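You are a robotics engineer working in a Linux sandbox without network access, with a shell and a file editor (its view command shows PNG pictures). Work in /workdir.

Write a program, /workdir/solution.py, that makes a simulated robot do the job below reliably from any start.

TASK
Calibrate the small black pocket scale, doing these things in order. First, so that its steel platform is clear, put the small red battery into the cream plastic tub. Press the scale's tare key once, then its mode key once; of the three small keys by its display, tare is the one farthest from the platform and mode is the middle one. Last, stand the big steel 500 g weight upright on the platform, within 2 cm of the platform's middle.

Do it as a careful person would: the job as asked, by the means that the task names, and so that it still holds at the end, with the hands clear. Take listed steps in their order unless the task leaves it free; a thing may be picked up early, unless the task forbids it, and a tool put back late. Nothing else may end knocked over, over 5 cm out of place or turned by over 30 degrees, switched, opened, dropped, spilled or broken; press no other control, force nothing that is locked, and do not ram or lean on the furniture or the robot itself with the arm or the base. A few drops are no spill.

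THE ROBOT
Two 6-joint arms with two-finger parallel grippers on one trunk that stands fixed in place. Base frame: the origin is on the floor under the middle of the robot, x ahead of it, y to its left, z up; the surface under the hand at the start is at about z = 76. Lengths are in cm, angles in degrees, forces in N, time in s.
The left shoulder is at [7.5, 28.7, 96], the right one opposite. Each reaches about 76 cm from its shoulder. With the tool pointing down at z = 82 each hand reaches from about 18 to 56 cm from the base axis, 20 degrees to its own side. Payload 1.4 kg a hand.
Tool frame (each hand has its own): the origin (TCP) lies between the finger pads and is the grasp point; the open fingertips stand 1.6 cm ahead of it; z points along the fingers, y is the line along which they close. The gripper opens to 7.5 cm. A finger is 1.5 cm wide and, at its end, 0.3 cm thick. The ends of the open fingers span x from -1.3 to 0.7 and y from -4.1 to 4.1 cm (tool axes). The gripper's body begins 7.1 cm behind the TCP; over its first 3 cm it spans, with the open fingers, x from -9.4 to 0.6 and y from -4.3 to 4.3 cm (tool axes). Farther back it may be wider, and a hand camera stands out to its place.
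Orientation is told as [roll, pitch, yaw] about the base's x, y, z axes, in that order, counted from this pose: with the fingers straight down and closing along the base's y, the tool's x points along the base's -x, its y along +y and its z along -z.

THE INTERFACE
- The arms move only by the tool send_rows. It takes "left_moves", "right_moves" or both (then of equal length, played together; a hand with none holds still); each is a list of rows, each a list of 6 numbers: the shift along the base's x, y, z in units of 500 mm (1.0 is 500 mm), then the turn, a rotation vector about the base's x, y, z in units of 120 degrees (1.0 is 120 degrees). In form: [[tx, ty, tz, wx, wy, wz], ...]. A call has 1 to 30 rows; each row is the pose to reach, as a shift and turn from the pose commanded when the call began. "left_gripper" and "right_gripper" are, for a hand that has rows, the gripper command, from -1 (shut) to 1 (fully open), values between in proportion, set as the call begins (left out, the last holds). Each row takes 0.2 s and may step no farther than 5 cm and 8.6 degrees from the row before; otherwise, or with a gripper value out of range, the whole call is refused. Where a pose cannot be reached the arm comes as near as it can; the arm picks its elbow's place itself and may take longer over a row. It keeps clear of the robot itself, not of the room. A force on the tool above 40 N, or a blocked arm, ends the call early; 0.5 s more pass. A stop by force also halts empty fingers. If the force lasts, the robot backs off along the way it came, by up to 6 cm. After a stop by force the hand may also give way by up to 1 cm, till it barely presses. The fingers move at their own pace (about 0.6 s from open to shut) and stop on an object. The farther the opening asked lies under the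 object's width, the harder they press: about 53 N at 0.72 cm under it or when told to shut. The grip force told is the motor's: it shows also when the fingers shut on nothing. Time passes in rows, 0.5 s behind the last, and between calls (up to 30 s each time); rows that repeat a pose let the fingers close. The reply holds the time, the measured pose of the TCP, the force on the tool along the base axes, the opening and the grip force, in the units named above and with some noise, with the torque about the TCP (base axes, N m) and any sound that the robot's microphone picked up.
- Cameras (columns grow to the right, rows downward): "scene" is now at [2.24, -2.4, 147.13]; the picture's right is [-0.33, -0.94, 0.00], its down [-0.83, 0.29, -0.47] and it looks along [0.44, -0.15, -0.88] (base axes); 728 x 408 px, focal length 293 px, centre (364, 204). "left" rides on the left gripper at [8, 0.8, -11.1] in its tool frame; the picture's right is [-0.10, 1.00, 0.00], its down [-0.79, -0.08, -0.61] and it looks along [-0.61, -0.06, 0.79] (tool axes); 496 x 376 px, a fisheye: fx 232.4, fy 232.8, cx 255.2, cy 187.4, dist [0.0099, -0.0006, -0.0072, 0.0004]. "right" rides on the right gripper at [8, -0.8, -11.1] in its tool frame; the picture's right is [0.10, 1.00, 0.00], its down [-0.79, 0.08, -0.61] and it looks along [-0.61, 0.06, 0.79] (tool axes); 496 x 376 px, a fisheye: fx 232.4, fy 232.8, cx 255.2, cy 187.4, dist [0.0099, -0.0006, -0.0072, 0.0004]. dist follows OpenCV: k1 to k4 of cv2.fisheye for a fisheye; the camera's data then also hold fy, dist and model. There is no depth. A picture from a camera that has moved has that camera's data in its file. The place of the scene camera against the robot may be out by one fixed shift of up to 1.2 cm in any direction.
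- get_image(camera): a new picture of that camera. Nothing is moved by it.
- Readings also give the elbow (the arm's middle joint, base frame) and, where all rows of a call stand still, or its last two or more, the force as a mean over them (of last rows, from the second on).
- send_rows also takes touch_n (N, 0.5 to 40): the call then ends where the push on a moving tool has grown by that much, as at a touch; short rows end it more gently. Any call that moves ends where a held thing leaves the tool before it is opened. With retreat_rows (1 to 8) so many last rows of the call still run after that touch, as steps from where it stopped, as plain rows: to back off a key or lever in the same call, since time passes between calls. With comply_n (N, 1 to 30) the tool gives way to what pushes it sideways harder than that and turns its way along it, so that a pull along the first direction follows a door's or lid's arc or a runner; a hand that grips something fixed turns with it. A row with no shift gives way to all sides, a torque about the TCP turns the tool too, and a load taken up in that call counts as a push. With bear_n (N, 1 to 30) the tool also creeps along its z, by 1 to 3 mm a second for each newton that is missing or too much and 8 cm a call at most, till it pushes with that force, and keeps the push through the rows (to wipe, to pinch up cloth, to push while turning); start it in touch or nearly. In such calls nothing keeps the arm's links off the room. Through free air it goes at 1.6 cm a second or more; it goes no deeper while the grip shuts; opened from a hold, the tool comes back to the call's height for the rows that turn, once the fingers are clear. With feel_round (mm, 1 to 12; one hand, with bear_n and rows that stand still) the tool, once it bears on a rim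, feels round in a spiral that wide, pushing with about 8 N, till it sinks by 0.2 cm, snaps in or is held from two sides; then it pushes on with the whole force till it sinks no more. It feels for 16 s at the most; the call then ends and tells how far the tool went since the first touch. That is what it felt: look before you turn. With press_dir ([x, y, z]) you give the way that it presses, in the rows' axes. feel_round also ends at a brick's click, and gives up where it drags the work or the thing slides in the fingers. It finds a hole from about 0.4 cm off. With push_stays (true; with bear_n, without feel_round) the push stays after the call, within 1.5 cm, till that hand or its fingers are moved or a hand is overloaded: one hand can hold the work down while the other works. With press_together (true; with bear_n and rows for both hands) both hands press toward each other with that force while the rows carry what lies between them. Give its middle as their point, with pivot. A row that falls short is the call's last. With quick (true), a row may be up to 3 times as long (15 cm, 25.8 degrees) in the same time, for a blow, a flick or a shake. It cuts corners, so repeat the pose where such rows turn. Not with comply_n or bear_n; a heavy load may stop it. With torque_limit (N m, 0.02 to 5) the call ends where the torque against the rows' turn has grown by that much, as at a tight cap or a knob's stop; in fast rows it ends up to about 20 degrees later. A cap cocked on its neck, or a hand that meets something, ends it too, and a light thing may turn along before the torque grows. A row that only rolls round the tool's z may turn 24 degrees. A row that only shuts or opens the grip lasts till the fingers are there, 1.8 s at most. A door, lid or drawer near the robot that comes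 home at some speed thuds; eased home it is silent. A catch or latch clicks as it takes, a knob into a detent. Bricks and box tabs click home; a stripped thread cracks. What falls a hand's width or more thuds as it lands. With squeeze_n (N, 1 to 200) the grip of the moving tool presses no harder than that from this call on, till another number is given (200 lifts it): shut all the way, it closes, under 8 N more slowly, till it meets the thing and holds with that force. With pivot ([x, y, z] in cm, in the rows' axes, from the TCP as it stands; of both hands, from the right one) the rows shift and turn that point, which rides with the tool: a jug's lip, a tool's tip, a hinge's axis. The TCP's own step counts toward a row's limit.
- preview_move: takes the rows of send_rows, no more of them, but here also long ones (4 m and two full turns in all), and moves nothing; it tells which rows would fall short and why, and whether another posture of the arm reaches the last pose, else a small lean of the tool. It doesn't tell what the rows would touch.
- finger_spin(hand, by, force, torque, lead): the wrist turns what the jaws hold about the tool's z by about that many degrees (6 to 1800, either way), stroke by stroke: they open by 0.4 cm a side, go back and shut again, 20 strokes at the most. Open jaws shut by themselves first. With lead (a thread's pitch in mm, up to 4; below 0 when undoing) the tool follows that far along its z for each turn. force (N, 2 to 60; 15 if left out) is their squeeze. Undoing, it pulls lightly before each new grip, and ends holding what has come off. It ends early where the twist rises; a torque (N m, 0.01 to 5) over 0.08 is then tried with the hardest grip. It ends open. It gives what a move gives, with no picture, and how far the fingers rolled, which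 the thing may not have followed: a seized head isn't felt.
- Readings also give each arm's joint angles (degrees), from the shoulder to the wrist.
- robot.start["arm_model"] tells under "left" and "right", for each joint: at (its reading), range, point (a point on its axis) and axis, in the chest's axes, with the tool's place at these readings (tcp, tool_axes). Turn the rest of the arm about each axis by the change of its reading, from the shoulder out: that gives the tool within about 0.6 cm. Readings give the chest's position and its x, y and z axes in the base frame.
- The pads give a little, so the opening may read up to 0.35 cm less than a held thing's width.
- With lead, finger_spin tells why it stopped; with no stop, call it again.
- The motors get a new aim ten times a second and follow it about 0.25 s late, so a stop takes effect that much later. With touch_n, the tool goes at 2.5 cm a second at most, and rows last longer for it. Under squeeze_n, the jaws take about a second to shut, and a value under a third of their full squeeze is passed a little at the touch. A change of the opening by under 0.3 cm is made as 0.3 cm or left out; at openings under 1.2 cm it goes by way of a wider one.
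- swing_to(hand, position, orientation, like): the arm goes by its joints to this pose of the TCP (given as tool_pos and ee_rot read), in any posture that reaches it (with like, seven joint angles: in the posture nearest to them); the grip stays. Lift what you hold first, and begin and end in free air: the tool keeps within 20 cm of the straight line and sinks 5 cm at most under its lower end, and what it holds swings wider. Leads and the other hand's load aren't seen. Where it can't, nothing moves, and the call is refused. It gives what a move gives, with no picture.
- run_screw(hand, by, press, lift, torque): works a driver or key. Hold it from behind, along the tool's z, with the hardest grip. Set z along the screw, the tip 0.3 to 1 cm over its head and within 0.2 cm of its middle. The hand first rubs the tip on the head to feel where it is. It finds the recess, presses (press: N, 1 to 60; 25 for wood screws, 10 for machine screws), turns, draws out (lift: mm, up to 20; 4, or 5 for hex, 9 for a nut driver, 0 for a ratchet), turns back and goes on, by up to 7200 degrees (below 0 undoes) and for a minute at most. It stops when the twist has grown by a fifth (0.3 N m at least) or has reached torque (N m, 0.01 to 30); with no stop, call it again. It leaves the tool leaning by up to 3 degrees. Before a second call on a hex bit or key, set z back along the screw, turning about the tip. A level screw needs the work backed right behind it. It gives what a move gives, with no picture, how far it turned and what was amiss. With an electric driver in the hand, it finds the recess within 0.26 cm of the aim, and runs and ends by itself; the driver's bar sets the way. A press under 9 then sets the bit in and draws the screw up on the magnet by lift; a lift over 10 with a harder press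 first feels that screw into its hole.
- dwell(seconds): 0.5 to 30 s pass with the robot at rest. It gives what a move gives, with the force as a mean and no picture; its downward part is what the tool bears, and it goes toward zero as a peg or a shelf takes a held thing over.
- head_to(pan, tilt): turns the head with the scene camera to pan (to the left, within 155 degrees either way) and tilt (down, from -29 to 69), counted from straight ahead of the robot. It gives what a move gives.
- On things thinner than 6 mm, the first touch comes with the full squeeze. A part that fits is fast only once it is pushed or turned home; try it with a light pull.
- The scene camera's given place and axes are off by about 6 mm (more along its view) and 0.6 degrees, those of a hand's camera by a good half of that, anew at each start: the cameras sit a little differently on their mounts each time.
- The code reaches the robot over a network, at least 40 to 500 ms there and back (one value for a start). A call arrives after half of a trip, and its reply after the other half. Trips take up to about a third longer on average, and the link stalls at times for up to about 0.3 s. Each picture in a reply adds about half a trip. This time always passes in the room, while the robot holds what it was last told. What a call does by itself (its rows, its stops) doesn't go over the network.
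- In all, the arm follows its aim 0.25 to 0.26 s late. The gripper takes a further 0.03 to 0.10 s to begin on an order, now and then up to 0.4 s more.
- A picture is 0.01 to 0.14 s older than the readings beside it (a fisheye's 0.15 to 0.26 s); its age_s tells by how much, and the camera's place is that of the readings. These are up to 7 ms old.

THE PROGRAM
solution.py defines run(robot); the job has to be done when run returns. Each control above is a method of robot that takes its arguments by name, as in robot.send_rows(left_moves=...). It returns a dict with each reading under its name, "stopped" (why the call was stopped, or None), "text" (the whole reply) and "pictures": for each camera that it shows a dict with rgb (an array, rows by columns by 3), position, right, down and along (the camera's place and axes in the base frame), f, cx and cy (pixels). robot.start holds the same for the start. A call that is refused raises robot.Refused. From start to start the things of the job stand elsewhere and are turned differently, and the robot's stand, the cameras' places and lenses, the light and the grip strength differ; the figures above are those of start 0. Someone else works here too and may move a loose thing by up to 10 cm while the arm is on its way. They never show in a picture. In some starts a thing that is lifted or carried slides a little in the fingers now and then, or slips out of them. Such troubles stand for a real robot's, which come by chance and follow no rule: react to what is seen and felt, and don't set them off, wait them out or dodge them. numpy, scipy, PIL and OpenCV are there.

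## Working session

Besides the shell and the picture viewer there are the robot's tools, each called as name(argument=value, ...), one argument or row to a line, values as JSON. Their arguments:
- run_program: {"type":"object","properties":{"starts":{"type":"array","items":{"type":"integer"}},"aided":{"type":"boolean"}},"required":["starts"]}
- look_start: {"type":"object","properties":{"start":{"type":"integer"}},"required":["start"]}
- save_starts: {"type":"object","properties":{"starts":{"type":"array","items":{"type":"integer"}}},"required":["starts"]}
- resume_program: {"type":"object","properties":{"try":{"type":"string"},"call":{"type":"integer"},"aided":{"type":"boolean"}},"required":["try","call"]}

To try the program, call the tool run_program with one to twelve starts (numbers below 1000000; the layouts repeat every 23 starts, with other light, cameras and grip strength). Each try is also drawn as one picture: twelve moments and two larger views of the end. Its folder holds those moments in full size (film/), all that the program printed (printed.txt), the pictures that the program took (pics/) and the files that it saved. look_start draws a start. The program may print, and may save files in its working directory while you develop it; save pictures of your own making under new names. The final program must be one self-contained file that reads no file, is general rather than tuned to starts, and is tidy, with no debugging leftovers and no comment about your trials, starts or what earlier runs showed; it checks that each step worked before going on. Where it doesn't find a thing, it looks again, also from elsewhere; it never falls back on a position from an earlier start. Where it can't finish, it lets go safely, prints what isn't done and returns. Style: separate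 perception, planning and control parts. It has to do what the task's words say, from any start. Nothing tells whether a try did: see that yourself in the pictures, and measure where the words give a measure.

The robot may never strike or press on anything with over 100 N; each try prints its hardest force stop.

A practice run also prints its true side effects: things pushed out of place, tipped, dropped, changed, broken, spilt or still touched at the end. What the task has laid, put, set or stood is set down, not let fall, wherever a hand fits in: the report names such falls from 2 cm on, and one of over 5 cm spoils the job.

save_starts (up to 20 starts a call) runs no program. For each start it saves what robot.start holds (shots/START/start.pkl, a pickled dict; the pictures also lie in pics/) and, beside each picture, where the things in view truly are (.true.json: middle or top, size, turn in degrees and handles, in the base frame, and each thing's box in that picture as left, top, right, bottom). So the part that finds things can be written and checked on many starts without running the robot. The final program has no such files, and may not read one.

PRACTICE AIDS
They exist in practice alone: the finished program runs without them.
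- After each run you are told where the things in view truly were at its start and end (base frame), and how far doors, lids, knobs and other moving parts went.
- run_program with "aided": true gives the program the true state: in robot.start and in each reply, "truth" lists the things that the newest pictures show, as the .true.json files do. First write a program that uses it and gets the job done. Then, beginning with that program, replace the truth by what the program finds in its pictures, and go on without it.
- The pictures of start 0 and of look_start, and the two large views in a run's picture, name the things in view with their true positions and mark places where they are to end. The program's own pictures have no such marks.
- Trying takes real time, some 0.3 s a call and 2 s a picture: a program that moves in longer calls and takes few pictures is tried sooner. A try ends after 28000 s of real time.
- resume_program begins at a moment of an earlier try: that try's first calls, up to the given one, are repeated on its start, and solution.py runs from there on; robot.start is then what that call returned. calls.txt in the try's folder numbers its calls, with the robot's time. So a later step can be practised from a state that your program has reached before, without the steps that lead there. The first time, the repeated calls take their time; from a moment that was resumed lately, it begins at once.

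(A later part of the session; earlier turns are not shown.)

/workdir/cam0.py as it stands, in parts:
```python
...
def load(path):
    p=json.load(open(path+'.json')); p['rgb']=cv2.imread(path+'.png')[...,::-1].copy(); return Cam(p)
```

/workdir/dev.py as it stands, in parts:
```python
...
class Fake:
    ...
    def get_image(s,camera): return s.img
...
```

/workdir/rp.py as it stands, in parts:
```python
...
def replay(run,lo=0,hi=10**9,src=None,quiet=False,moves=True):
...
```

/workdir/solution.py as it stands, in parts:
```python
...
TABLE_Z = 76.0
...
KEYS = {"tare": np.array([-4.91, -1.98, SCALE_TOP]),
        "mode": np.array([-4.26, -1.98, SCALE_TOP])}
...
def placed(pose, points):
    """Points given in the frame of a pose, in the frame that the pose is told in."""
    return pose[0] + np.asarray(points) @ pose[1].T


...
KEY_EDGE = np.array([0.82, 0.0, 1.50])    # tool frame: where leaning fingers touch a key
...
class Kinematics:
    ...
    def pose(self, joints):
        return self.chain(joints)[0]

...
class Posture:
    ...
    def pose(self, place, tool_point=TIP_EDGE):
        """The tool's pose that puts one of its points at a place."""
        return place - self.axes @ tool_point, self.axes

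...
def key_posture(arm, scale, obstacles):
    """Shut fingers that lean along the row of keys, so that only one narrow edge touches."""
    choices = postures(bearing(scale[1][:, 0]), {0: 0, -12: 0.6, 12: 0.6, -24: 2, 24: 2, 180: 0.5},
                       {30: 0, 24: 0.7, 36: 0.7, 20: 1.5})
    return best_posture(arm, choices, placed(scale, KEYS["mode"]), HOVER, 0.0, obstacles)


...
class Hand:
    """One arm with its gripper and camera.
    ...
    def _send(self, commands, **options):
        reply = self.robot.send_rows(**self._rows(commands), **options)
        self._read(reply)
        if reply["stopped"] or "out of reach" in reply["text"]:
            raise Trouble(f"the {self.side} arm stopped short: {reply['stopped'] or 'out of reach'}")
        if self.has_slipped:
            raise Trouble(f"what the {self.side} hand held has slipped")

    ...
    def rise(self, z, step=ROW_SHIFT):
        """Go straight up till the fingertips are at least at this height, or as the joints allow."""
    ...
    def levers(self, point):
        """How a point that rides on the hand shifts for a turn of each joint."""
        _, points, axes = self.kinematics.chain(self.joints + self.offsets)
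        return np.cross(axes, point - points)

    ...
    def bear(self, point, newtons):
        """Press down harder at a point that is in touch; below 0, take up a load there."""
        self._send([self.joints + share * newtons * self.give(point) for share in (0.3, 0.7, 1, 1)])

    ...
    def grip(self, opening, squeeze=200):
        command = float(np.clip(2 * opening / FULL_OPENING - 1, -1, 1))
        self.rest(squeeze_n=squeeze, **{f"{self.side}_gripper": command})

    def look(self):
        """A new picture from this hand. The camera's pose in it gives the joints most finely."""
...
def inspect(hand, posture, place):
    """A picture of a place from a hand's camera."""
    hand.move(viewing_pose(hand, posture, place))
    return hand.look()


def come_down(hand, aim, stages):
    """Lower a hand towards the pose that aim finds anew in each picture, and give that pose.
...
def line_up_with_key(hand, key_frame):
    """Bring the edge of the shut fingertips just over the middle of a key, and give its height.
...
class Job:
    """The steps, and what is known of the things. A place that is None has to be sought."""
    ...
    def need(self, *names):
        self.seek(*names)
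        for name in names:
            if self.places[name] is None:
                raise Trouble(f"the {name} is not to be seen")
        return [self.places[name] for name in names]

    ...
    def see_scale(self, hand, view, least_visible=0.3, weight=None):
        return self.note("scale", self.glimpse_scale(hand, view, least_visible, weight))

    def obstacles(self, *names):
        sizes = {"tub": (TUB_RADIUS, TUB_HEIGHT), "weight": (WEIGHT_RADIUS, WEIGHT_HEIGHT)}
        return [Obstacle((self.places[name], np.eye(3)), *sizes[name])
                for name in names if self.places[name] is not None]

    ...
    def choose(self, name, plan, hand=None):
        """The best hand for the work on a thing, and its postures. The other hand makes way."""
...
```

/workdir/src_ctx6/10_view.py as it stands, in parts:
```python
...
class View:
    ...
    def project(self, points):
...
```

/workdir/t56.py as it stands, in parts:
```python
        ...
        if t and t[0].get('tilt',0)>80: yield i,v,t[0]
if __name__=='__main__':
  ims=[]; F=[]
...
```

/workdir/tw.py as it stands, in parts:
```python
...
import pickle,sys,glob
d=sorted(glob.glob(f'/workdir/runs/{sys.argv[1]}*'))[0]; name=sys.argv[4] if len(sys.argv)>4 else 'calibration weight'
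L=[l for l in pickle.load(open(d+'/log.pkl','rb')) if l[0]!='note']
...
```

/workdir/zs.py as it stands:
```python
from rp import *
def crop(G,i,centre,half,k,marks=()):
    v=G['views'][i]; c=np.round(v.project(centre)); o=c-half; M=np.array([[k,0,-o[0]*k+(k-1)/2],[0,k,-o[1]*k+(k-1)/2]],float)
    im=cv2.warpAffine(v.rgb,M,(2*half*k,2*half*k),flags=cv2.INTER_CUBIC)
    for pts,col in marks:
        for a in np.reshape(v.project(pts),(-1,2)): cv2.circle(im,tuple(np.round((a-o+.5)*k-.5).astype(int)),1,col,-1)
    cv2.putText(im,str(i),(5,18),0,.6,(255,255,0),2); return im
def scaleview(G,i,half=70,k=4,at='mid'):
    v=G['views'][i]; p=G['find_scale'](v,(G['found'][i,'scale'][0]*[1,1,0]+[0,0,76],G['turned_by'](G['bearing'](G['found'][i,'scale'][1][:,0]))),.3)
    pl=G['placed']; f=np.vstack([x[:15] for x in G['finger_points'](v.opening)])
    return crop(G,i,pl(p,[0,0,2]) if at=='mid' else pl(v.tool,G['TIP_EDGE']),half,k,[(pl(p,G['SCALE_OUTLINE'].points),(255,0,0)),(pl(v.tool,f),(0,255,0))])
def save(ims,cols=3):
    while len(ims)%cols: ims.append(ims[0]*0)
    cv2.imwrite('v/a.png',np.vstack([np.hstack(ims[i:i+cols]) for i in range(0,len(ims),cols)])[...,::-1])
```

```bash
cd /workdir && python rp.py 030_start72 2>&1 | grep -B6 -A3 "tap" | cut -c1-170 | head -70
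```

```text
51    scale (n1 s0.97 v0.67) [48.69 -2.13 76.07] tilt 0.5 edge-tare [-0.04  0.06  0.17]
52   nudge [ 0.09 -0.02  0.  ] by_shoulder 
53    scale (n1 s0.96 v0.71) [48.32 -2.36 75.93] tilt 0.5 edge-tare [0.18 0.14 0.24]
54   nudge [-0.12 -0.06 -0.  ] by_shoulder 
55    scale (n1 s0.97 v0.68) [48.54 -2.21 76.04] tilt 0.2 edge-tare [-0.03 -0.04  0.18]
56   !! None click
56   tap 0.17746487025575783 6.5
57 r move [44.06 -3.34 85.18] err [0.16 0.15 0.18]
58 r move [45.58 -1.85 85.45] err [ 0.1  -0.02  0.44]
59    scale (n1 s0.98 v1.00) [48.27 -1.93 76.11] tilt 0.3 edge-tare [1.95 1.71 7.25]
--
66    scale (n1 s0.98 v0.82) [48.44 -2.09 76.  ] tilt 0.0 edge-tare [ 0.59 -0.13  1.16]
67   nudge [0.41 0.4  0.  ] by_shoulder 
68    scale (n1 s0.97 v0.84) [48.38 -2.07 75.98] tilt 0.3 edge-tare [1.   0.32 1.29]
69   nudge [-0.29 -0.24 -1.01] 
70    scale (n1 s0.98 v0.75) [48.5  -2.19 75.96] tilt 0.1 edge-tare [0.75 0.1  0.32]
71   !! None click
71   tap 0.3173478698656766 6.5
72 r move [44.65 -3.4  85.25] err [0.12 0.04 0.25]
76   grip 7.5 7.5
77 r move [46.89 -1.89 88.99] err [-0.    0.07  0.39]
```

```bash
cd /workdir && cat > t63.py <<'EOF'
from zs import *
def dispcrop(G,i,r=''):
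    v=G['views'][i]; hid=v.hidden.copy(); p=G['find_scale'](v,G['found'][i,'scale'],.3) or G['found'][i,'scale']
    u,w=np.meshgrid(np.linspace(-2.9,-5.6,108),np.linspace(3,-3,240),indexing='ij')
    px=v.project(G['placed'](p,np.dstack([u,w,np.full_like(u,2.03)]))).astype(np.float32)
    im=cv2.remap(v.rgb,px[...,0],px[...,1],cv2.INTER_CUBIC); cv2.putText(im,r+' %d'%i,(2,12),0,.45,(255,0,0),1); return im
if __name__=='__main__':
  ims=[]
  for r in sys.argv[1:]:
    G=replay(r,quiet=True); log=G['R'].log
    clicks=[i for i,(n,k,x) in enumerate(log) if x.get('heard')]
    for i in clicks: print(r,i,repr(log[i][2]['heard']))
    ks=[i for (i,n),p in G['found'].items() if n=='scale' and p is not None]
    a,b=clicks[0],clicks[-1]
    sel=[max(k for k in ks if k<a-3),max(k for k in ks if k<a),min(k for k in ks if k>a),max(k for k in ks if k<b),min(k for k in ks if k>b)]
    ims+=[dispcrop(G,i,r[-2:]) for i in sel]
  save(ims,5)
EOF
python t63.py 030_start70 030_start72 030_start64 030_start68 030_start74; python - <<'EOF'
import pickle
log=pickle.load(open('/workdir/runs/030_start70/log.pkl','rb'))
print(log[47][2]['text']); print(log[62][2]['text'])
EOF
```

```text
030_start70 47 'click'
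030_start70 62 'click'
030_start72 56 'click'
030_start72 71 'click'
030_start64 54 'click'
030_start64 91 'click'
030_start68 50 'click'
030_start68 65 'click'
030_start74 47 'click'
030_start74 62 'click'
time: 91.6
left_tool_pos: [25.43, 32.08, 101.12]
left_ee_rot: [0.9, 0.9, -0.3]
left_ft_force: [1.9, 0.1, 1.2]
left_moment: [0.01, 0.02, -0.01]
left_width: 1.91
left_grip_force: 0.0
left_joint angles: [-4.3, -6.1, 0.0, 103.4, 83.6, 90.9, -4.7]
left_elbow: [5.21, 29.9, 122.31]
right_tool_pos: [39.01, -2.22, 80.84]
right_ee_rot: [1.7, -28.3, -3.2]
right_ft_force: [0.7, 0.7, 0.6]
right_moment: [-0.05, 0.05, 0.01]
right_width: 0.0
right_grip_force: 44.0
right_joint angles: [43.5, 32.4, 0.0, 104.6, 21.5, 108.9, 42.7]
right_elbow: [17.71, -18.9, 118.31]
right joints allow a turn about the tool's z of: [70.0, -170.0]
chest position: [0.0, -0.0, 96.0]
chest axes: [[1.0, 0.0, 0.0], [0.0, 1.0, 0.0], [0.0, 0.0, 1.0]]
head pan, tilt: [-0.1, 58.0]
heard: click
time: 112.0
left_tool_pos: [25.42, 32.11, 101.12]
left_ee_rot: [0.9, 1.0, -0.3]
left_ft_force: [0.0, -0.1, 0.4]
left_moment: [-0.01, 0.01, -0.01]
left_width: 1.91
left_grip_force: 0.0
left_joint angles: [-4.3, -6.1, 0.0, 103.4, 83.5, 90.9, -4.7]
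left_elbow: [5.21, 29.9, 122.31]
right_tool_pos: [39.84, -2.11, 81.13]
right_ee_rot: [1.1, -29.2, -3.1]
right_ft_force: [-1.0, 0.4, -0.2]
right_moment: [0.01, -0.02, -0.03]
right_width: 0.0
right_grip_force: 44.2
right_joint angles: [43.2, 33.3, 0.0, 102.6, 22.2, 109.9, 42.1]
right_elbow: [18.01, -18.7, 118.1]
right joints allow a turn about the tool's z of: [70.0, -170.0]
chest position: [0.0, -0.0, 96.0]
chest axes: [[1.0, 0.0, 0.0], [0.0, 1.0, 0.0], [0.0, 0.0, 1.0]]
head pan, tilt: [-0.1, 58.0]
heard: click
```

View /workdir/v/a.png

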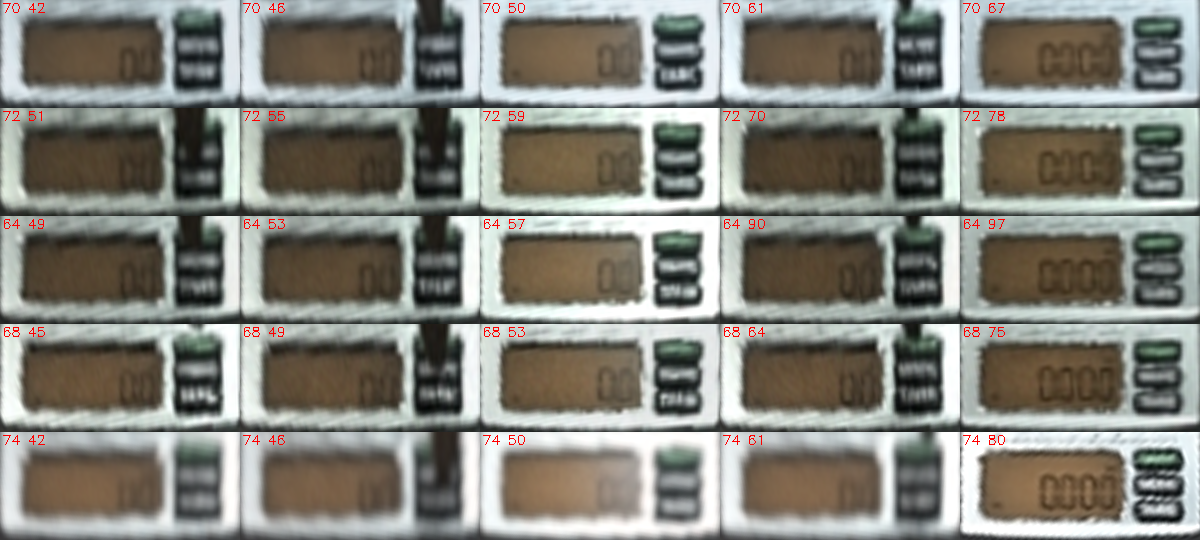

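```bash
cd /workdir
python - <<'EOF'
import pickle,numpy as np
np.set_printoptions(precision=3,suppress=True,linewidth=200)
for r,i in (('70',62),('72',71)):
    log=pickle.load(open(f'/workdir/runs/030_start{r}/log.pkl','rb'))
    rows=np.array(log[i][1]['right_moves']); print(rows*[50,50,50,120,120,120]); 
    print([ (k,log[i-2][2][k],log[i][2][k]) for k in ('time','right_tool_pos')])
log=pickle.load(open(f'/workdir/runs/030_start70/log.pkl','rb'))
open('/workdir/solution.py','w').write(f'''
ROWS={log[62][1]['right_moves']!r}
def run(robot):
    r=robot.send_rows(right_moves=ROWS[:2]); print(r['heard'] if 'heard' in r else None, r['right_tool_pos'], r['right_ft_force'])
''')
EOF
sed -n 58,66p runs/030_start70/calls.txt | cut -c1-150
```

```text
[[-0.276 -0.26  -0.947 -0.904  0.959  0.   ]
 [-0.276 -0.26  -0.947 -0.904  0.959  0.   ]
 [-0.558 -0.461 -1.353 -1.33   1.636  0.052]
 [-1.059 -0.819 -2.052 -2.074  2.822  0.138]
 [-1.716 -1.291 -2.925 -3.029  4.348  0.239]
 [-1.716 -1.291 -2.925 -3.029  4.348  0.239]
 [-0.7   -0.562 -1.554 -1.543  1.975  0.077]
 [ 0.     0.     0.    -0.     0.    -0.   ]
 [ 0.451  0.425  1.702  1.605 -1.703  0.   ]
 [ 0.451  0.425  1.702  1.605 -1.703  0.   ]
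 [ 0.322  0.303  1.19   1.125 -1.194  0.   ]]
[('time', 108.5, 112.0), ('right_tool_pos', [39.51, -2.34, 79.99], [39.84, -2.11, 81.13])]
[[-0.275 -0.222 -0.973 -0.778  0.965 -0.   ]
 [-0.275 -0.222 -0.973 -0.778  0.965 -0.   ]
 [-0.575 -0.407 -1.439 -1.185  1.692  0.06 ]
 [-1.11  -0.738 -2.242 -1.896  2.966  0.16 ]
 [-1.816 -1.179 -3.248 -2.806  4.606  0.279]
 [-1.816 -1.179 -3.248 -2.806  4.606  0.279]
 [-0.727 -0.501 -1.671 -1.388  2.056  0.089]
 [ 0.     0.     0.     0.     0.     0.   ]
 [ 0.458  0.369  1.786  1.413 -1.753  0.   ]
 [ 0.458  0.369  1.786  1.413 -1.753  0.   ]
 [ 0.321  0.259  1.228  0.974 -1.208  0.   ]]
[('time', 110.9, 113.8), ('right_tool_pos', [44.17, -2.3, 80.14], [44.23, -2.16, 80.85])]
58 106.2 s send_rows
59 106.5 s get_image
60 108.5 s send_rows
61 108.8 s get_image
62 112.0 s send_rows
63 114.4 s send_rows
64 116.0 s preview_move
65 118.3 s send_rows
66 121.6 s send_rows
```

resume_program(
  try="030_start70",
  call=61,
  aided=true,
)

```text
start 70: the program ran to its end; ended at 110 s after 1 calls; force stops 0; side effects: mode key is still touched; picture: runs/031_start70/film.png
truly, at the start (base frame, cm): battery middle [47.7, 2.0, 78.6], turned -158.0 degrees; spent battery tub middle [38.2, 10.9, 79.0], turned -72.0 degrees; calibration weight middle [44.0, -13.4, 79.3], turned -164.0 degrees; pocket scale platform top [44.9, 0.0, 78.1], turned -90.0 degrees; pocket scale middle [43.5, 0.0, 77.1], turned -90.0 degrees; weighing dish middle [55.5, 27.5, 77.1], turned -90.0 degrees; small weighing dish middle [65.0, 27.5, 76.8], turned -90.0 degrees; tester slider middle [54.4, -33.7, 77.7], slid to 0.0 (shut 0.0, open 2.0)
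truly, at the end (base frame, cm): battery middle [38.0, 11.3, 76.9], turned 152.0 degrees; spent battery tub middle [38.1, 11.1, 79.0], turned -69.0 degrees; tare key middle [38.6, -2.0, 77.9], slid to -0.0 (shut 0.0, open 0.1); mode key middle [39.3, -2.0, 77.9], slid to 0.04 (shut 0.0, open 0.1); calibration weight middle [44.0, -13.4, 79.3], turned -164.0 degrees; pocket scale platform top [44.9, 0.0, 78.1], turned -90.0 degrees; power key middle [39.9, -2.0, 77.9], slid to -0.0 (shut 0.0, open 0.1); pocket scale middle [43.5, 0.0, 77.1], turned -90.0 degrees; woven mat middle [68.0, -2.0, 76.1], its own corners [[51.5, 21.0, 76.1], [51.5, -25.0, 76.1], [84.5, -25.0, 76.1], [84.5, 21.0, 76.1]], 100% lying open; weighing dish middle [55.5, 27.5, 77.1], turned -90.0 degrees; tester slider middle [54.4, -33.7, 77.7], slid to 0.0 (shut 0.0, open 2.0); small weighing dish middle [65.0, 27.5, 76.8], turned -90.0 degrees; battery tester middle [56.6, -37.0, 77.0], turned -90.0 degrees; right work table drawer middle [59.2, -33.3, 66.2], slid to 0.0 (shut 0.0, open 66.1); scale cover middle [78.5, 11.6, 76.6], turned -6.0 degrees; left work table drawer middle [59.2, 33.3, 66.2], slid to 0.0 (shut 0.0, open 66.1)
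truly, parts that move: tester slider slides from 0 (shut) to 20 (open) mm: 0 at the start, 0 to 0 on the way, 0 at the end; right work table drawer slides from 0 (shut) to 661 (open) mm: 0 at the start, 0 to 0 on the way, 0 at the end; left work table drawer slides from 0 (shut) to 661 (open) mm: 0 at the start, 0 to 0 on the way, 0 at the end; tare key slides from 0 (shut) to 1 (open) mm: -0 at the start, -0 to -0 on the way, -0 at the end; mode key slides from 0 (shut) to 1 (open) mm: -0 at the start, -0 to 0.4 on the way, 0.4 at the end; power key slides from 0 (shut) to 1 (open) mm: -0 at the start, -0 to -0 on the way, -0 at the end
None [39.35, -2.5, 79.57] [-2.6, -1.4, 1.8]
```

```bash
cd /workdir && cat > tapx.py <<'EOF'
"""python tapx.py 'body' : program for resume at 030_start70 call 61"""
import pickle,sys
log=pickle.load(open('/workdir/runs/030_start70/log.pkl','rb'))
after=[(n,k) for n,k,r in log[63:68] if n!='preview_move']
open('/workdir/solution.py','w').write(f'''
import numpy as np
R=np.array({log[62][1]['right_moves']!r})
AFTER={after!r}
def run(robot):
    def go(rows):
        r=robot.send_rows(right_moves=np.array(rows).tolist()); t=robot.get_image(camera='right').get('truth',[])
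        print(r.get('heard'), r['right_tool_pos'], r['right_ft_force'], [(x['name'][:4],{{k:v for k,v in x.items() if k not in ('name','centre','size','box')}}) for x in t if 'key' in x['name']][:0])
    def after():
        for n,k in AFTER: getattr(robot,n)(**k)
    {sys.argv[1]}
''')
EOF
python tapx.py "go(R); after()"; cat > tapv.py <<'EOF'
import glob,sys,cv2,numpy as np
ims=[]
for p in sys.argv[1:]:
    d=sorted(glob.glob(f'runs/{p}*'))[0]; f=sorted(glob.glob(d+'/pics/*right.png'))[-1] if p!='030_start70' else d+'/pics/067_right.png'
    im=cv2.imread(f)[120:220,200:330]; im=cv2.resize(im,None,fx=3,fy=3,interpolation=cv2.INTER_CUBIC); cv2.putText(im,p,(3,15),0,.5,(0,0,255),1); ims.append(im)
cv2.imwrite('v/a.png',np.hstack(ims))
EOF
```

```text
(no output)
```

resume_program(
  try="030_start70",
  call=61,
  aided=true,
)

```text
start 70: the program ran to its end; ended at 121 s after 6 calls; force stops 0; side effects: none; picture: runs/032_start70/film.png
truly, at the start (base frame, cm): battery middle [47.7, 2.0, 78.6], turned -158.0 degrees; spent battery tub middle [38.2, 10.9, 79.0], turned -72.0 degrees; calibration weight middle [44.0, -13.4, 79.3], turned -164.0 degrees; pocket scale platform top [44.9, 0.0, 78.1], turned -90.0 degrees; pocket scale middle [43.5, 0.0, 77.1], turned -90.0 degrees; weighing dish middle [55.5, 27.5, 77.1], turned -90.0 degrees; small weighing dish middle [65.0, 27.5, 76.8], turned -90.0 degrees; tester slider middle [54.4, -33.7, 77.7], slid to 0.0 (shut 0.0, open 2.0)
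truly, at the end (base frame, cm): battery middle [38.0, 11.3, 76.9], turned 152.0 degrees; spent battery tub middle [38.1, 11.1, 79.0], turned -69.0 degrees; tare key middle [38.6, -2.0, 78.0], slid to -0.0 (shut 0.0, open 0.1); mode key middle [39.3, -2.0, 78.0], slid to -0.0 (shut 0.0, open 0.1); calibration weight middle [44.0, -13.4, 79.3], turned -164.0 degrees; pocket scale platform top [44.9, 0.0, 78.1], turned -90.0 degrees; power key middle [39.9, -2.0, 78.0], slid to -0.0 (shut 0.0, open 0.1); pocket scale middle [43.5, 0.0, 77.1], turned -90.0 degrees; woven mat middle [68.0, -2.0, 76.1], its own corners [[51.5, 21.0, 76.1], [51.5, -25.0, 76.1], [84.5, -25.0, 76.1], [84.5, 21.0, 76.1]], 100% lying open; weighing dish middle [55.5, 27.5, 77.1], turned -90.0 degrees; tester slider middle [54.4, -33.7, 77.7], slid to 0.0 (shut 0.0, open 2.0); small weighing dish middle [65.0, 27.5, 76.8], turned -90.0 degrees; scale cover middle [78.5, 11.6, 76.6], turned -6.0 degrees; battery tester middle [56.6, -37.0, 77.0], turned -90.0 degrees; teaspoon middle [60.0, 47.0, 76.7], turned -82.0 degrees; right work table drawer middle [59.2, -33.3, 66.2], slid to 0.0 (shut 0.0, open 66.1)
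truly, parts that move: tester slider slides from 0 (shut) to 20 (open) mm: 0 at the start, 0 to 0 on the way, 0 at the end; tare key slides from 0 (shut) to 1 (open) mm: -0 at the start, -0 to -0 on the way, -0 at the end; mode key slides from 0 (shut) to 1 (open) mm: -0 at the start, -0 to -0 on the way, -0 at the end; power key slides from 0 (shut) to 1 (open) mm: -0 at the start, -0 to -0 on the way, -0 at the end; right work table drawer slides from 0 (shut) to 661 (open) mm: 0 at the start, 0 to 0 on the way, 0 at the end; left work table drawer slides from 0 (shut) to 661 (open) mm: 0 at the start, 0 to 0 on the way, 0 at the end
click, click [39.75, -2.14, 80.99] [-4.4, -3.6, -0.1] []
```

```bash
cd /workdir && ls runs/032*/pics; python - <<'EOF'
import cv2,glob,numpy as np
a=cv2.imread('/workdir/runs/030_start70/pics/067_right.png'); b=cv2.imread(sorted(glob.glob('/workdir/runs/032*/pics/*right.png'))[-1])
cv2.imwrite('/workdir/v/a.png',np.hstack([cv2.resize(x[60:200,180:340],None,fx=4,fy=4,interpolation=cv2.INTER_CUBIC) for x in (a,b)]))
EOF
```

```text
080_right.json
080_right.png
082_right.json
082_right.png
087_right.json
087_right.png[ WARN:0@0.015] global loadsave.cpp:275 findDecoder imread_('/workdir/runs/030_start70/pics/067_right.png'): can't open/read file: check file path/integrity
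Traceback (most recent call last):
  File "<stdin>", line 3, in <module>
TypeError: 'NoneType' object is not subscriptable
```

View /workdir/v/a.png

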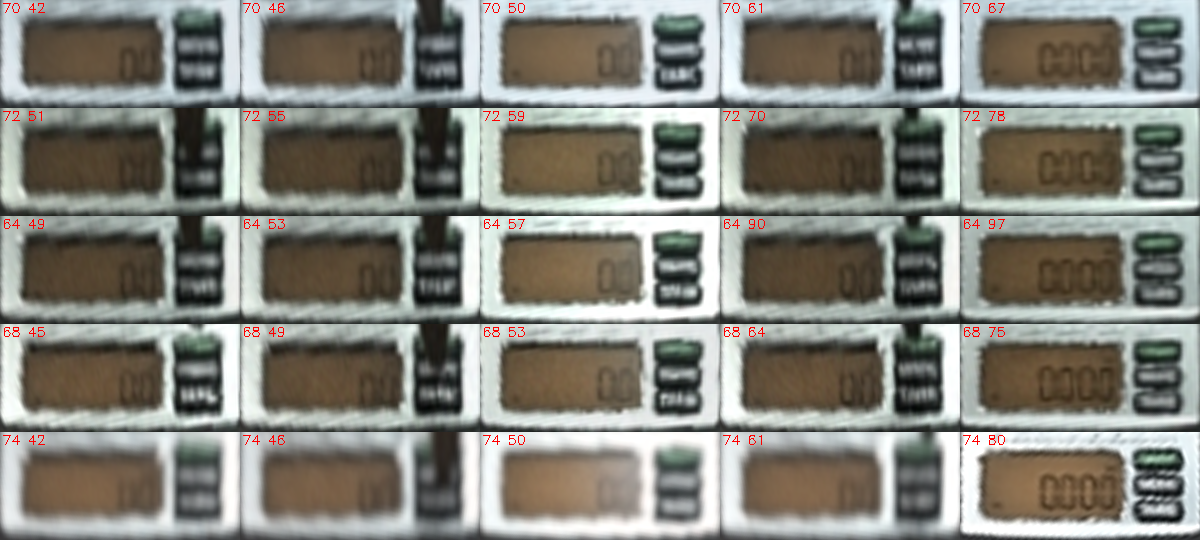

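```bash
cd /workdir && python - <<'EOF'
import pickle,glob,collections
c=collections.Counter()
for f in sorted(glob.glob('runs/0[12][0-9]*/log.pkl'))+sorted(glob.glob('runs/030*/log.pkl')):
    try: log=pickle.load(open(f,'rb'))
    except Exception: continue
    for e in log:
        if isinstance(e[-1],dict) and e[-1].get('heard'):
            c[e[-1]['heard']]+=1
            if e[-1]['heard']!='click': print(f,e[-1]['heard'])
print(c)
EOF
cat > taps.py <<'EOF'
# ---- dev: tap the mode key many times with several profiles
import pickle as _p
def tap_variant(self, point, gap, newtons, kind):
    sink = np.eye(6)[self.SHOULDER] / -self.levers(point)[self.SHOULDER, 2]
    lead = np.sign(sink) * self.DEAD_BAND
    q, give = self.joints, newtons * self.give(point)
    touching = q + (gap + 0.1) * sink + lead
    lifted = q - 1.2 * sink
    back = [q, lifted - lead, lifted - lead, lifted]
    if kind == 'old':
        rows = [touching + s * give for s in [0, 0, 0.2, 0.55, 1, 1, 0.3]]
    if kind == 'land':
        rows = [touching] * 4
    if kind == 'slow':
        rows = [q + lead * a + (gap + 0.1) * sink * b for a, b in ((0.7, 0), (1, 0.1), (1, 0.4), (1, 0.7), (1, 1))]
        rows += [touching + s * give for s in [0.2, 0.55, 1, 1, 0.3]]
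    self._send(rows + back)
KINDS = ['old', 'land', 'slow']
def run(robot):
    job = Job(robot); out = []
    heard = []
    old = Hand._listen
    def listen(self, reply):
        old(self, reply)
        if reply.get('heard'): heard.append(reply['heard'])
    Hand._listen = listen
    def plan(arm): return [key_posture(arm, job.places["scale"], job.obstacles("tub", "weight"))]
    last = {}
    def key_frame():
        last['view'] = hand.look(); scale = job.see_scale(hand, last['view'])
        return placed(scale, KEYS['mode']), scale[1]
    def crop():
        v, p = last['view'], job.places['scale']
        u, w = np.meshgrid(np.linspace(-3.2, -5.3, 50), np.linspace(2.0, -1.2, 76), indexing='ij')
        px = v.project(placed(p, np.dstack([u, w, np.full_like(u, 2.03)]))).astype(np.float32)
        return cv2.remap(v.rgb, px[..., 0], px[..., 1], cv2.INTER_CUBIC)
    scale, = job.need("scale")
    hand, posture = job.choose("scale", plan)
    job.see_scale(hand, inspect(hand, posture, scale[0]), 0.7)
    hand, posture = job.choose("scale", plan, hand)
    hand.grip(0.0)
    try:
        for n in range(COUNT):
            kind = KINDS[n % len(KINDS)]
            try:
                come_down(hand, lambda: posture.pose(key_frame()[0], KEY_EDGE), [(3.0, 1.0, 1.0)] * (n == 0) + [(1.0, 1.0, 0.5)])
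                gap = line_up_with_key(hand, key_frame)
            except Trouble as t:
                print(t); hand.rise(TABLE_Z + 5); continue
            before = crop(); heard.clear()
            tap_variant(hand, placed(hand.pose, KEY_EDGE), gap, 6.5, kind)
            key_frame()
            out.append((kind, gap, str(heard).count('click'), before, crop()))
    finally:
        _p.dump(out, open('taps.pkl', 'wb'))
    hand.rise(TABLE_Z + 9)
    print(' '.join(f'{k[0]}{c}' for k, g, c, *_ in out))
COUNT = 24
EOF
cat src/*.py taps.py > solution.py; python -m py_compile solution.py
```

```text
runs/027_start0/log.pkl thud
runs/027_start13/log.pkl thud
runs/029_start19/log.pkl thud, thud
Counter({'click': 137, 'thud': 2, 'thud, thud': 1})
```

run_program(
  starts=[70,72,68],
  aided=true,
)

```text
start 70: the program ran to its end; ended at 399 s after 346 calls; force stops 0; side effects: none; picture: runs/033_start70/film.png
truly, at the start (base frame, cm): battery middle [47.7, 2.0, 78.6], turned -158.0 degrees; spent battery tub middle [38.2, 10.9, 79.0], turned -72.0 degrees; calibration weight middle [44.0, -13.4, 79.3], turned -164.0 degrees; pocket scale platform top [44.9, 0.0, 78.1], turned -90.0 degrees; pocket scale middle [43.5, 0.0, 77.1], turned -90.0 degrees; weighing dish middle [55.5, 27.5, 77.1], turned -90.0 degrees; small weighing dish middle [65.0, 27.5, 76.8], turned -90.0 degrees; tester slider middle [54.4, -33.7, 77.7], slid to 0.0 (shut 0.0, open 2.0)
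truly, at the end (base frame, cm): battery middle [47.7, 2.0, 78.6], turned -158.0 degrees; spent battery tub middle [38.2, 10.9, 79.0], turned -72.0 degrees; tare key middle [38.6, -2.0, 78.0], slid to -0.0 (shut 0.0, open 0.1); mode key middle [39.3, -2.0, 78.0], slid to -0.0 (shut 0.0, open 0.1); calibration weight middle [44.0, -13.4, 79.3], turned -164.0 degrees; pocket scale platform top [44.9, 0.0, 78.1], turned -90.0 degrees; power key middle [39.9, -2.0, 78.0], slid to -0.0 (shut 0.0, open 0.1); pocket scale middle [43.5, 0.0, 77.1], turned -90.0 degrees; woven mat middle [68.0, -2.0, 76.1], its own corners [[51.5, 21.0, 76.1], [51.5, -25.0, 76.1], [84.5, -25.0, 76.1], [84.5, 21.0, 76.1]], 100% lying open; weighing dish middle [55.5, 27.5, 77.1], turned -90.0 degrees; tester slider middle [54.4, -33.7, 77.7], slid to 0.0 (shut 0.0, open 2.0); small weighing dish middle [65.0, 27.5, 76.8], turned -90.0 degrees; battery tester middle [56.6, -37.0, 77.0], turned -90.0 degrees; scale cover middle [78.5, 11.6, 76.6], turned -6.0 degrees; right work table drawer middle [59.2, -33.3, 66.2], slid to 0.0 (shut 0.0, open 66.1); teaspoon middle [60.0, 47.0, 76.7], turned -82.0 degrees
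truly, parts that move: tester slider slides from 0 (shut) to 20 (open) mm: 0 at the start, 0 to 0 on the way, 0 at the end; left work table drawer slides from 0 (shut) to 661 (open) mm: 0 at the start, 0 to 0 on the way, 0 at the end; right work table drawer slides from 0 (shut) to 661 (open) mm: 0 at the start, 0 to 0 on the way, 0 at the end; tare key slides from 0 (shut) to 1 (open) mm: -0 at the start, -0 to -0 on the way, -0 at the end; mode key slides from 0 (shut) to 1 (open) mm: -0 at the start, -0 to -0 on the way, -0 at the end; power key slides from 0 (shut) to 1 (open) mm: -0 at the start, -0 to -0 on the way, -0 at the end
o1 l1 s1 o1 l0 s1 o1 l0 s1 o2 l0 s1 o1 l0 s1 o1 l0 s1 o1 l1 s1 o1 l0 s1

start 72: the program ran to its end; ended at 292 s after 334 calls; force stops 0; side effects: none; picture: runs/033_start72/film.png
truly, at the start (base frame, cm): battery middle [48.0, 1.9, 78.6], turned 162.0 degrees; spent battery tub middle [40.6, 9.6, 79.0], turned 20.0 degrees; calibration weight middle [43.9, -25.7, 79.3], turned -67.0 degrees; pocket scale platform top [49.9, 0.0, 78.1], turned -90.0 degrees; pocket scale middle [48.5, 0.0, 77.1], turned -90.0 degrees; tester slider middle [59.4, -33.7, 77.7], slid to 0.0 (shut 0.0, open 2.0); weighing dish middle [60.5, 27.5, 77.1], turned -90.0 degrees
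truly, at the end (base frame, cm): battery middle [48.0, 1.9, 78.6], turned 162.0 degrees; spent battery tub middle [40.6, 9.6, 79.0], turned 20.0 degrees; tare key middle [43.6, -2.0, 78.0], slid to -0.0 (shut 0.0, open 0.1); mode key middle [44.3, -2.0, 78.0], slid to -0.0 (shut 0.0, open 0.1); calibration weight middle [43.9, -25.7, 79.3], turned -67.0 degrees; pocket scale platform top [49.9, 0.0, 78.1], turned -90.0 degrees; power key middle [44.9, -2.0, 78.0], slid to -0.0 (shut 0.0, open 0.1); pocket scale middle [48.5, 0.0, 77.1], turned -90.0 degrees; woven mat middle [73.0, -2.0, 76.1], its own corners [[56.5, 21.0, 76.1], [56.5, -25.0, 76.1], [89.5, -25.0, 76.1], [89.5, 21.0, 76.1]], 100% lying open; weighing dish middle [60.5, 27.5, 77.1], turned -90.0 degrees; tester slider middle [59.4, -33.7, 77.7], slid to 0.0 (shut 0.0, open 2.0); small weighing dish middle [70.0, 27.5, 76.8], turned -90.0 degrees; battery tester middle [61.6, -37.0, 77.0], turned -90.0 degrees; scale cover middle [83.5, 11.6, 76.6], turned -6.0 degrees; right work table drawer middle [64.2, -33.3, 66.2], slid to 0.0 (shut 0.0, open 66.1)
truly, parts that move: tester slider slides from 0 (shut) to 20 (open) mm: 0 at the start, 0 to 0 on the way, 0 at the end; left work table drawer slides from 0 (shut) to 661 (open) mm: 0 at the start, 0 to 0 on the way, 0 at the end; right work table drawer slides from 0 (shut) to 661 (open) mm: 0 at the start, 0 to 0 on the way, 0 at the end; tare key slides from 0 (shut) to 1 (open) mm: -0 at the start, -0 to -0 on the way, -0 at the end; mode key slides from 0 (shut) to 1 (open) mm: -0 at the start, -0 to -0 on the way, -0 at the end; power key slides from 0 (shut) to 1 (open) mm: -0 at the start, -0 to -0 on the way, -0 at the end
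o1 l0 s1 o1 l0 s1 o1 l0 s1 o1 l0 s1 o1 l0 s1 o1 l0 s1 o1 l0 s1 o1 l0 s1

start 68: the program ran to its end; ended at 323 s after 284 calls; force stops 0; side effects: none; picture: runs/033_start68/film.png
truly, at the start (base frame, cm): battery middle [36.7, 0.0, 78.6], turned 141.0 degrees; spent battery tub middle [36.9, 13.2, 79.0], turned 95.0 degrees; calibration weight middle [37.6, -19.1, 79.3], turned -140.0 degrees; pocket scale platform top [39.9, 0.0, 78.1], turned -90.0 degrees; pocket scale middle [38.5, 0.0, 77.1], turned -90.0 degrees; weighing dish middle [50.5, 27.5, 77.1], turned -90.0 degrees; tester slider middle [49.4, -33.7, 77.7], slid to 0.0 (shut 0.0, open 2.0); battery tester middle [51.6, -37.0, 77.0], turned -90.0 degrees; small weighing dish middle [60.0, 27.5, 76.8], turned -90.0 degrees; woven mat middle [63.0, -2.0, 76.1], its own corners [[46.5, 21.0, 76.1], [46.5, -25.0, 76.1], [79.5, -25.0, 76.1], [79.5, 21.0, 76.1]], 100% lying open
truly, at the end (base frame, cm): battery middle [36.7, 0.0, 78.6], turned 141.0 degrees; spent battery tub middle [36.9, 13.2, 79.0], turned 95.0 degrees; tare key middle [33.6, -2.0, 78.0], slid to -0.0 (shut 0.0, open 0.1); mode key middle [34.3, -2.0, 78.0], slid to -0.0 (shut 0.0, open 0.1); calibration weight middle [37.6, -19.1, 79.3], turned -140.0 degrees; pocket scale platform top [39.9, 0.0, 78.1], turned -90.0 degrees; power key middle [34.9, -2.0, 78.0], slid to -0.0 (shut 0.0, open 0.1); pocket scale middle [38.5, 0.0, 77.1], turned -90.0 degrees; woven mat middle [63.0, -2.0, 76.1], its own corners [[46.5, 21.0, 76.1], [46.5, -25.0, 76.1], [79.5, -25.0, 76.1], [79.5, 21.0, 76.1]], 100% lying open; weighing dish middle [50.5, 27.5, 77.1], turned -90.0 degrees; tester slider middle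 [49.4, -33.7, 77.7], slid to 0.0 (shut 0.0, open 2.0); small weighing dish middle [60.0, 27.5, 76.8], turned -90.0 degrees; teaspoon middle [55.0, 47.0, 76.7], turned -82.0 degrees; battery tester middle [51.6, -37.0, 77.0], turned -90.0 degrees; scale cover middle [73.5, 11.6, 76.6], turned -6.0 degrees; lid middle [65.0, 39.0, 84.2], turned -82.0 degrees
truly, parts that move: tester slider slides from 0 (shut) to 20 (open) mm: 0 at the start, 0 to 0 on the way, 0 at the end; tare key slides from 0 (shut) to 1 (open) mm: -0 at the start, -0 to -0 on the way, -0 at the end; mode key slides from 0 (shut) to 1 (open) mm: -0 at the start, -0 to -0 on the way, -0 at the end; power key slides from 0 (shut) to 1 (open) mm: -0 at the start, -0 to -0 on the way, -0 at the end
o1 l0 s1 o1 l0 s1 o1 l1 s1 o1 l0 s1 o1 l0 s1 o1 l0 s1 o1 l0 s1 o1 l0 s1
```

```bash
cd /workdir && cat > tapv.py <<'EOF'
import glob,sys,cv2,numpy as np,pickle
rows=[]; W=int(sys.argv[2]) if len(sys.argv)>2 else 13
for d in sorted(glob.glob(f'runs/{sys.argv[1]}*')):
    out=pickle.load(open(d+'/taps.pkl','rb')); ims=[]
    for j,(k,g,c,b,a,*_) in enumerate(out):
        for im,t in ([(b,d[-4:])] if j==0 else [])+[(a,f'{k[0]}{c} {g:.2f}')]:
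            x=im.mean(2); lo,hi=np.percentile(x[6:-6,6:-6],[1,90]); x=np.clip((x-lo)/(hi-lo+1)*220,0,255).astype(np.uint8)
            x=cv2.cvtColor(np.vstack([np.full((12,x.shape[1]),255,np.uint8),x]),cv2.COLOR_GRAY2BGR); cv2.putText(x,t,(1,10),0,.38,(0,0,255),1); ims.append(x)
    while len(ims)%W: ims.append(ims[0]*0)
    rows+=[np.hstack(ims[i:i+W]) for i in range(0,len(ims),W)]
cv2.imwrite('v/a.png',cv2.resize(np.vstack(rows),None,fx=1.3,fy=1.3,interpolation=cv2.INTER_CUBIC))
EOF
python tapv.py 033
```

```text
(no output)
```

View /workdir/v/a.png

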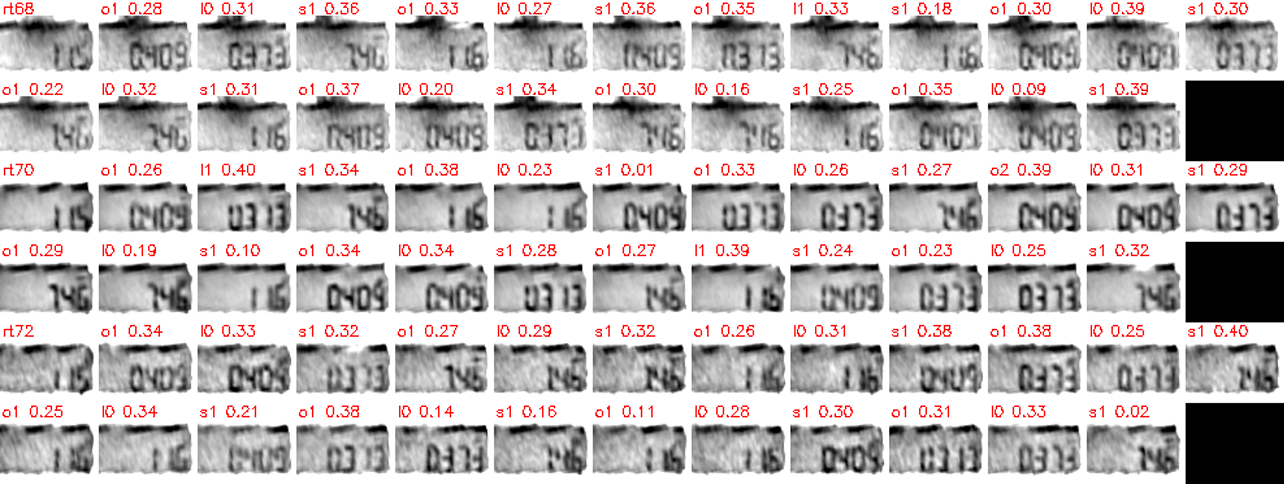

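```bash
cd /workdir
python - <<'EOF'
import pickle
log=pickle.load(open('/workdir/runs/022_start52/log.pkl','rb'))
for n,k,r in log:
    t=[x for x in r.get('truth',[]) if 'mode' in x['name']]
    if t: print(n,t); break
EOF
cat > stair.py <<'EOF'
# ---- dev: slow landing, then a staircase of force
def run(robot):
    job = Job(robot); T = {}
    old = Hand._listen
    def listen(self, reply):
        old(self, reply)
        for x in reply.get('truth', []):
            if 'key' in x['name']: T[x['name'][:4]] = x
    Hand._listen = listen
    def plan(arm): return [key_posture(arm, job.places["scale"], job.obstacles("tub", "weight"))]
    def key_frame():
        scale = job.see_scale(hand, hand.look())
        return placed(scale, KEYS[name]), scale[1]
    def travel():
        hand.look(); x = T[name]
        return round(10 * [v for k, v in x.items() if 'slid' in k or k == 'at'][0], 1) if 0 else x
    scale, = job.need("scale")
    hand, posture = job.choose("scale", plan)
    job.see_scale(hand, inspect(hand, posture, scale[0]), 0.7)
    hand, posture = job.choose("scale", plan, hand)
    hand.grip(0.0); out = []
    for n in range(6):
        name = ['tare', 'mode'][n % 2]
        come_down(hand, lambda: posture.pose(key_frame()[0], KEY_EDGE), [(3.0, 1.0, 1.0), (1.0, 1.0, 0.5)])
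        gap = line_up_with_key(hand, key_frame)
        point = placed(hand.pose, KEY_EDGE); q = hand.joints
        sink = np.eye(6)[1] / -hand.levers(point)[1, 2]; lead = np.sign(sink) * hand.DEAD_BAND
        c = hand.clicks
        hand._send(list(np.linspace(q, q + (gap + 0.1) * sink + lead, 9)[1:]))
        rec = [(point[2] - placed(hand.pose, KEY_EDGE)[2] - gap, travel(), hand.clicks - c)]
        for k in range(9 if n < 2 else 0):
            hand.bear(point, 0.7); rec.append((point[2] - placed(hand.pose, KEY_EDGE)[2] - gap, travel(), hand.clicks - c))
        give = hand.give(point) * 0.7 * (len(rec) - 1); q = hand.joints
        hand._send([q - s * (give + 1.2 * sink + 2 * lead) for s in (0.3, 0.6, 1)] + [q - give - 1.2 * sink - lead])
        out.append((name, gap, rec))
    import pickle; pickle.dump(out, open('stair.pkl', 'wb'))
EOF
cat src/*.py stair.py > solution.py; python -m py_compile solution.py
```

```text
get_image [{'name': 'mode key', 'centre': [39.3, -2.0, 78.0], 'handles': [[39.3, -2.0, 78.1]], 'moves': 'slides', 'axis': [0.0, 0.0, -1.0], 'now': -0.0, 'shut_open': [0.0, 0.1]}]
```

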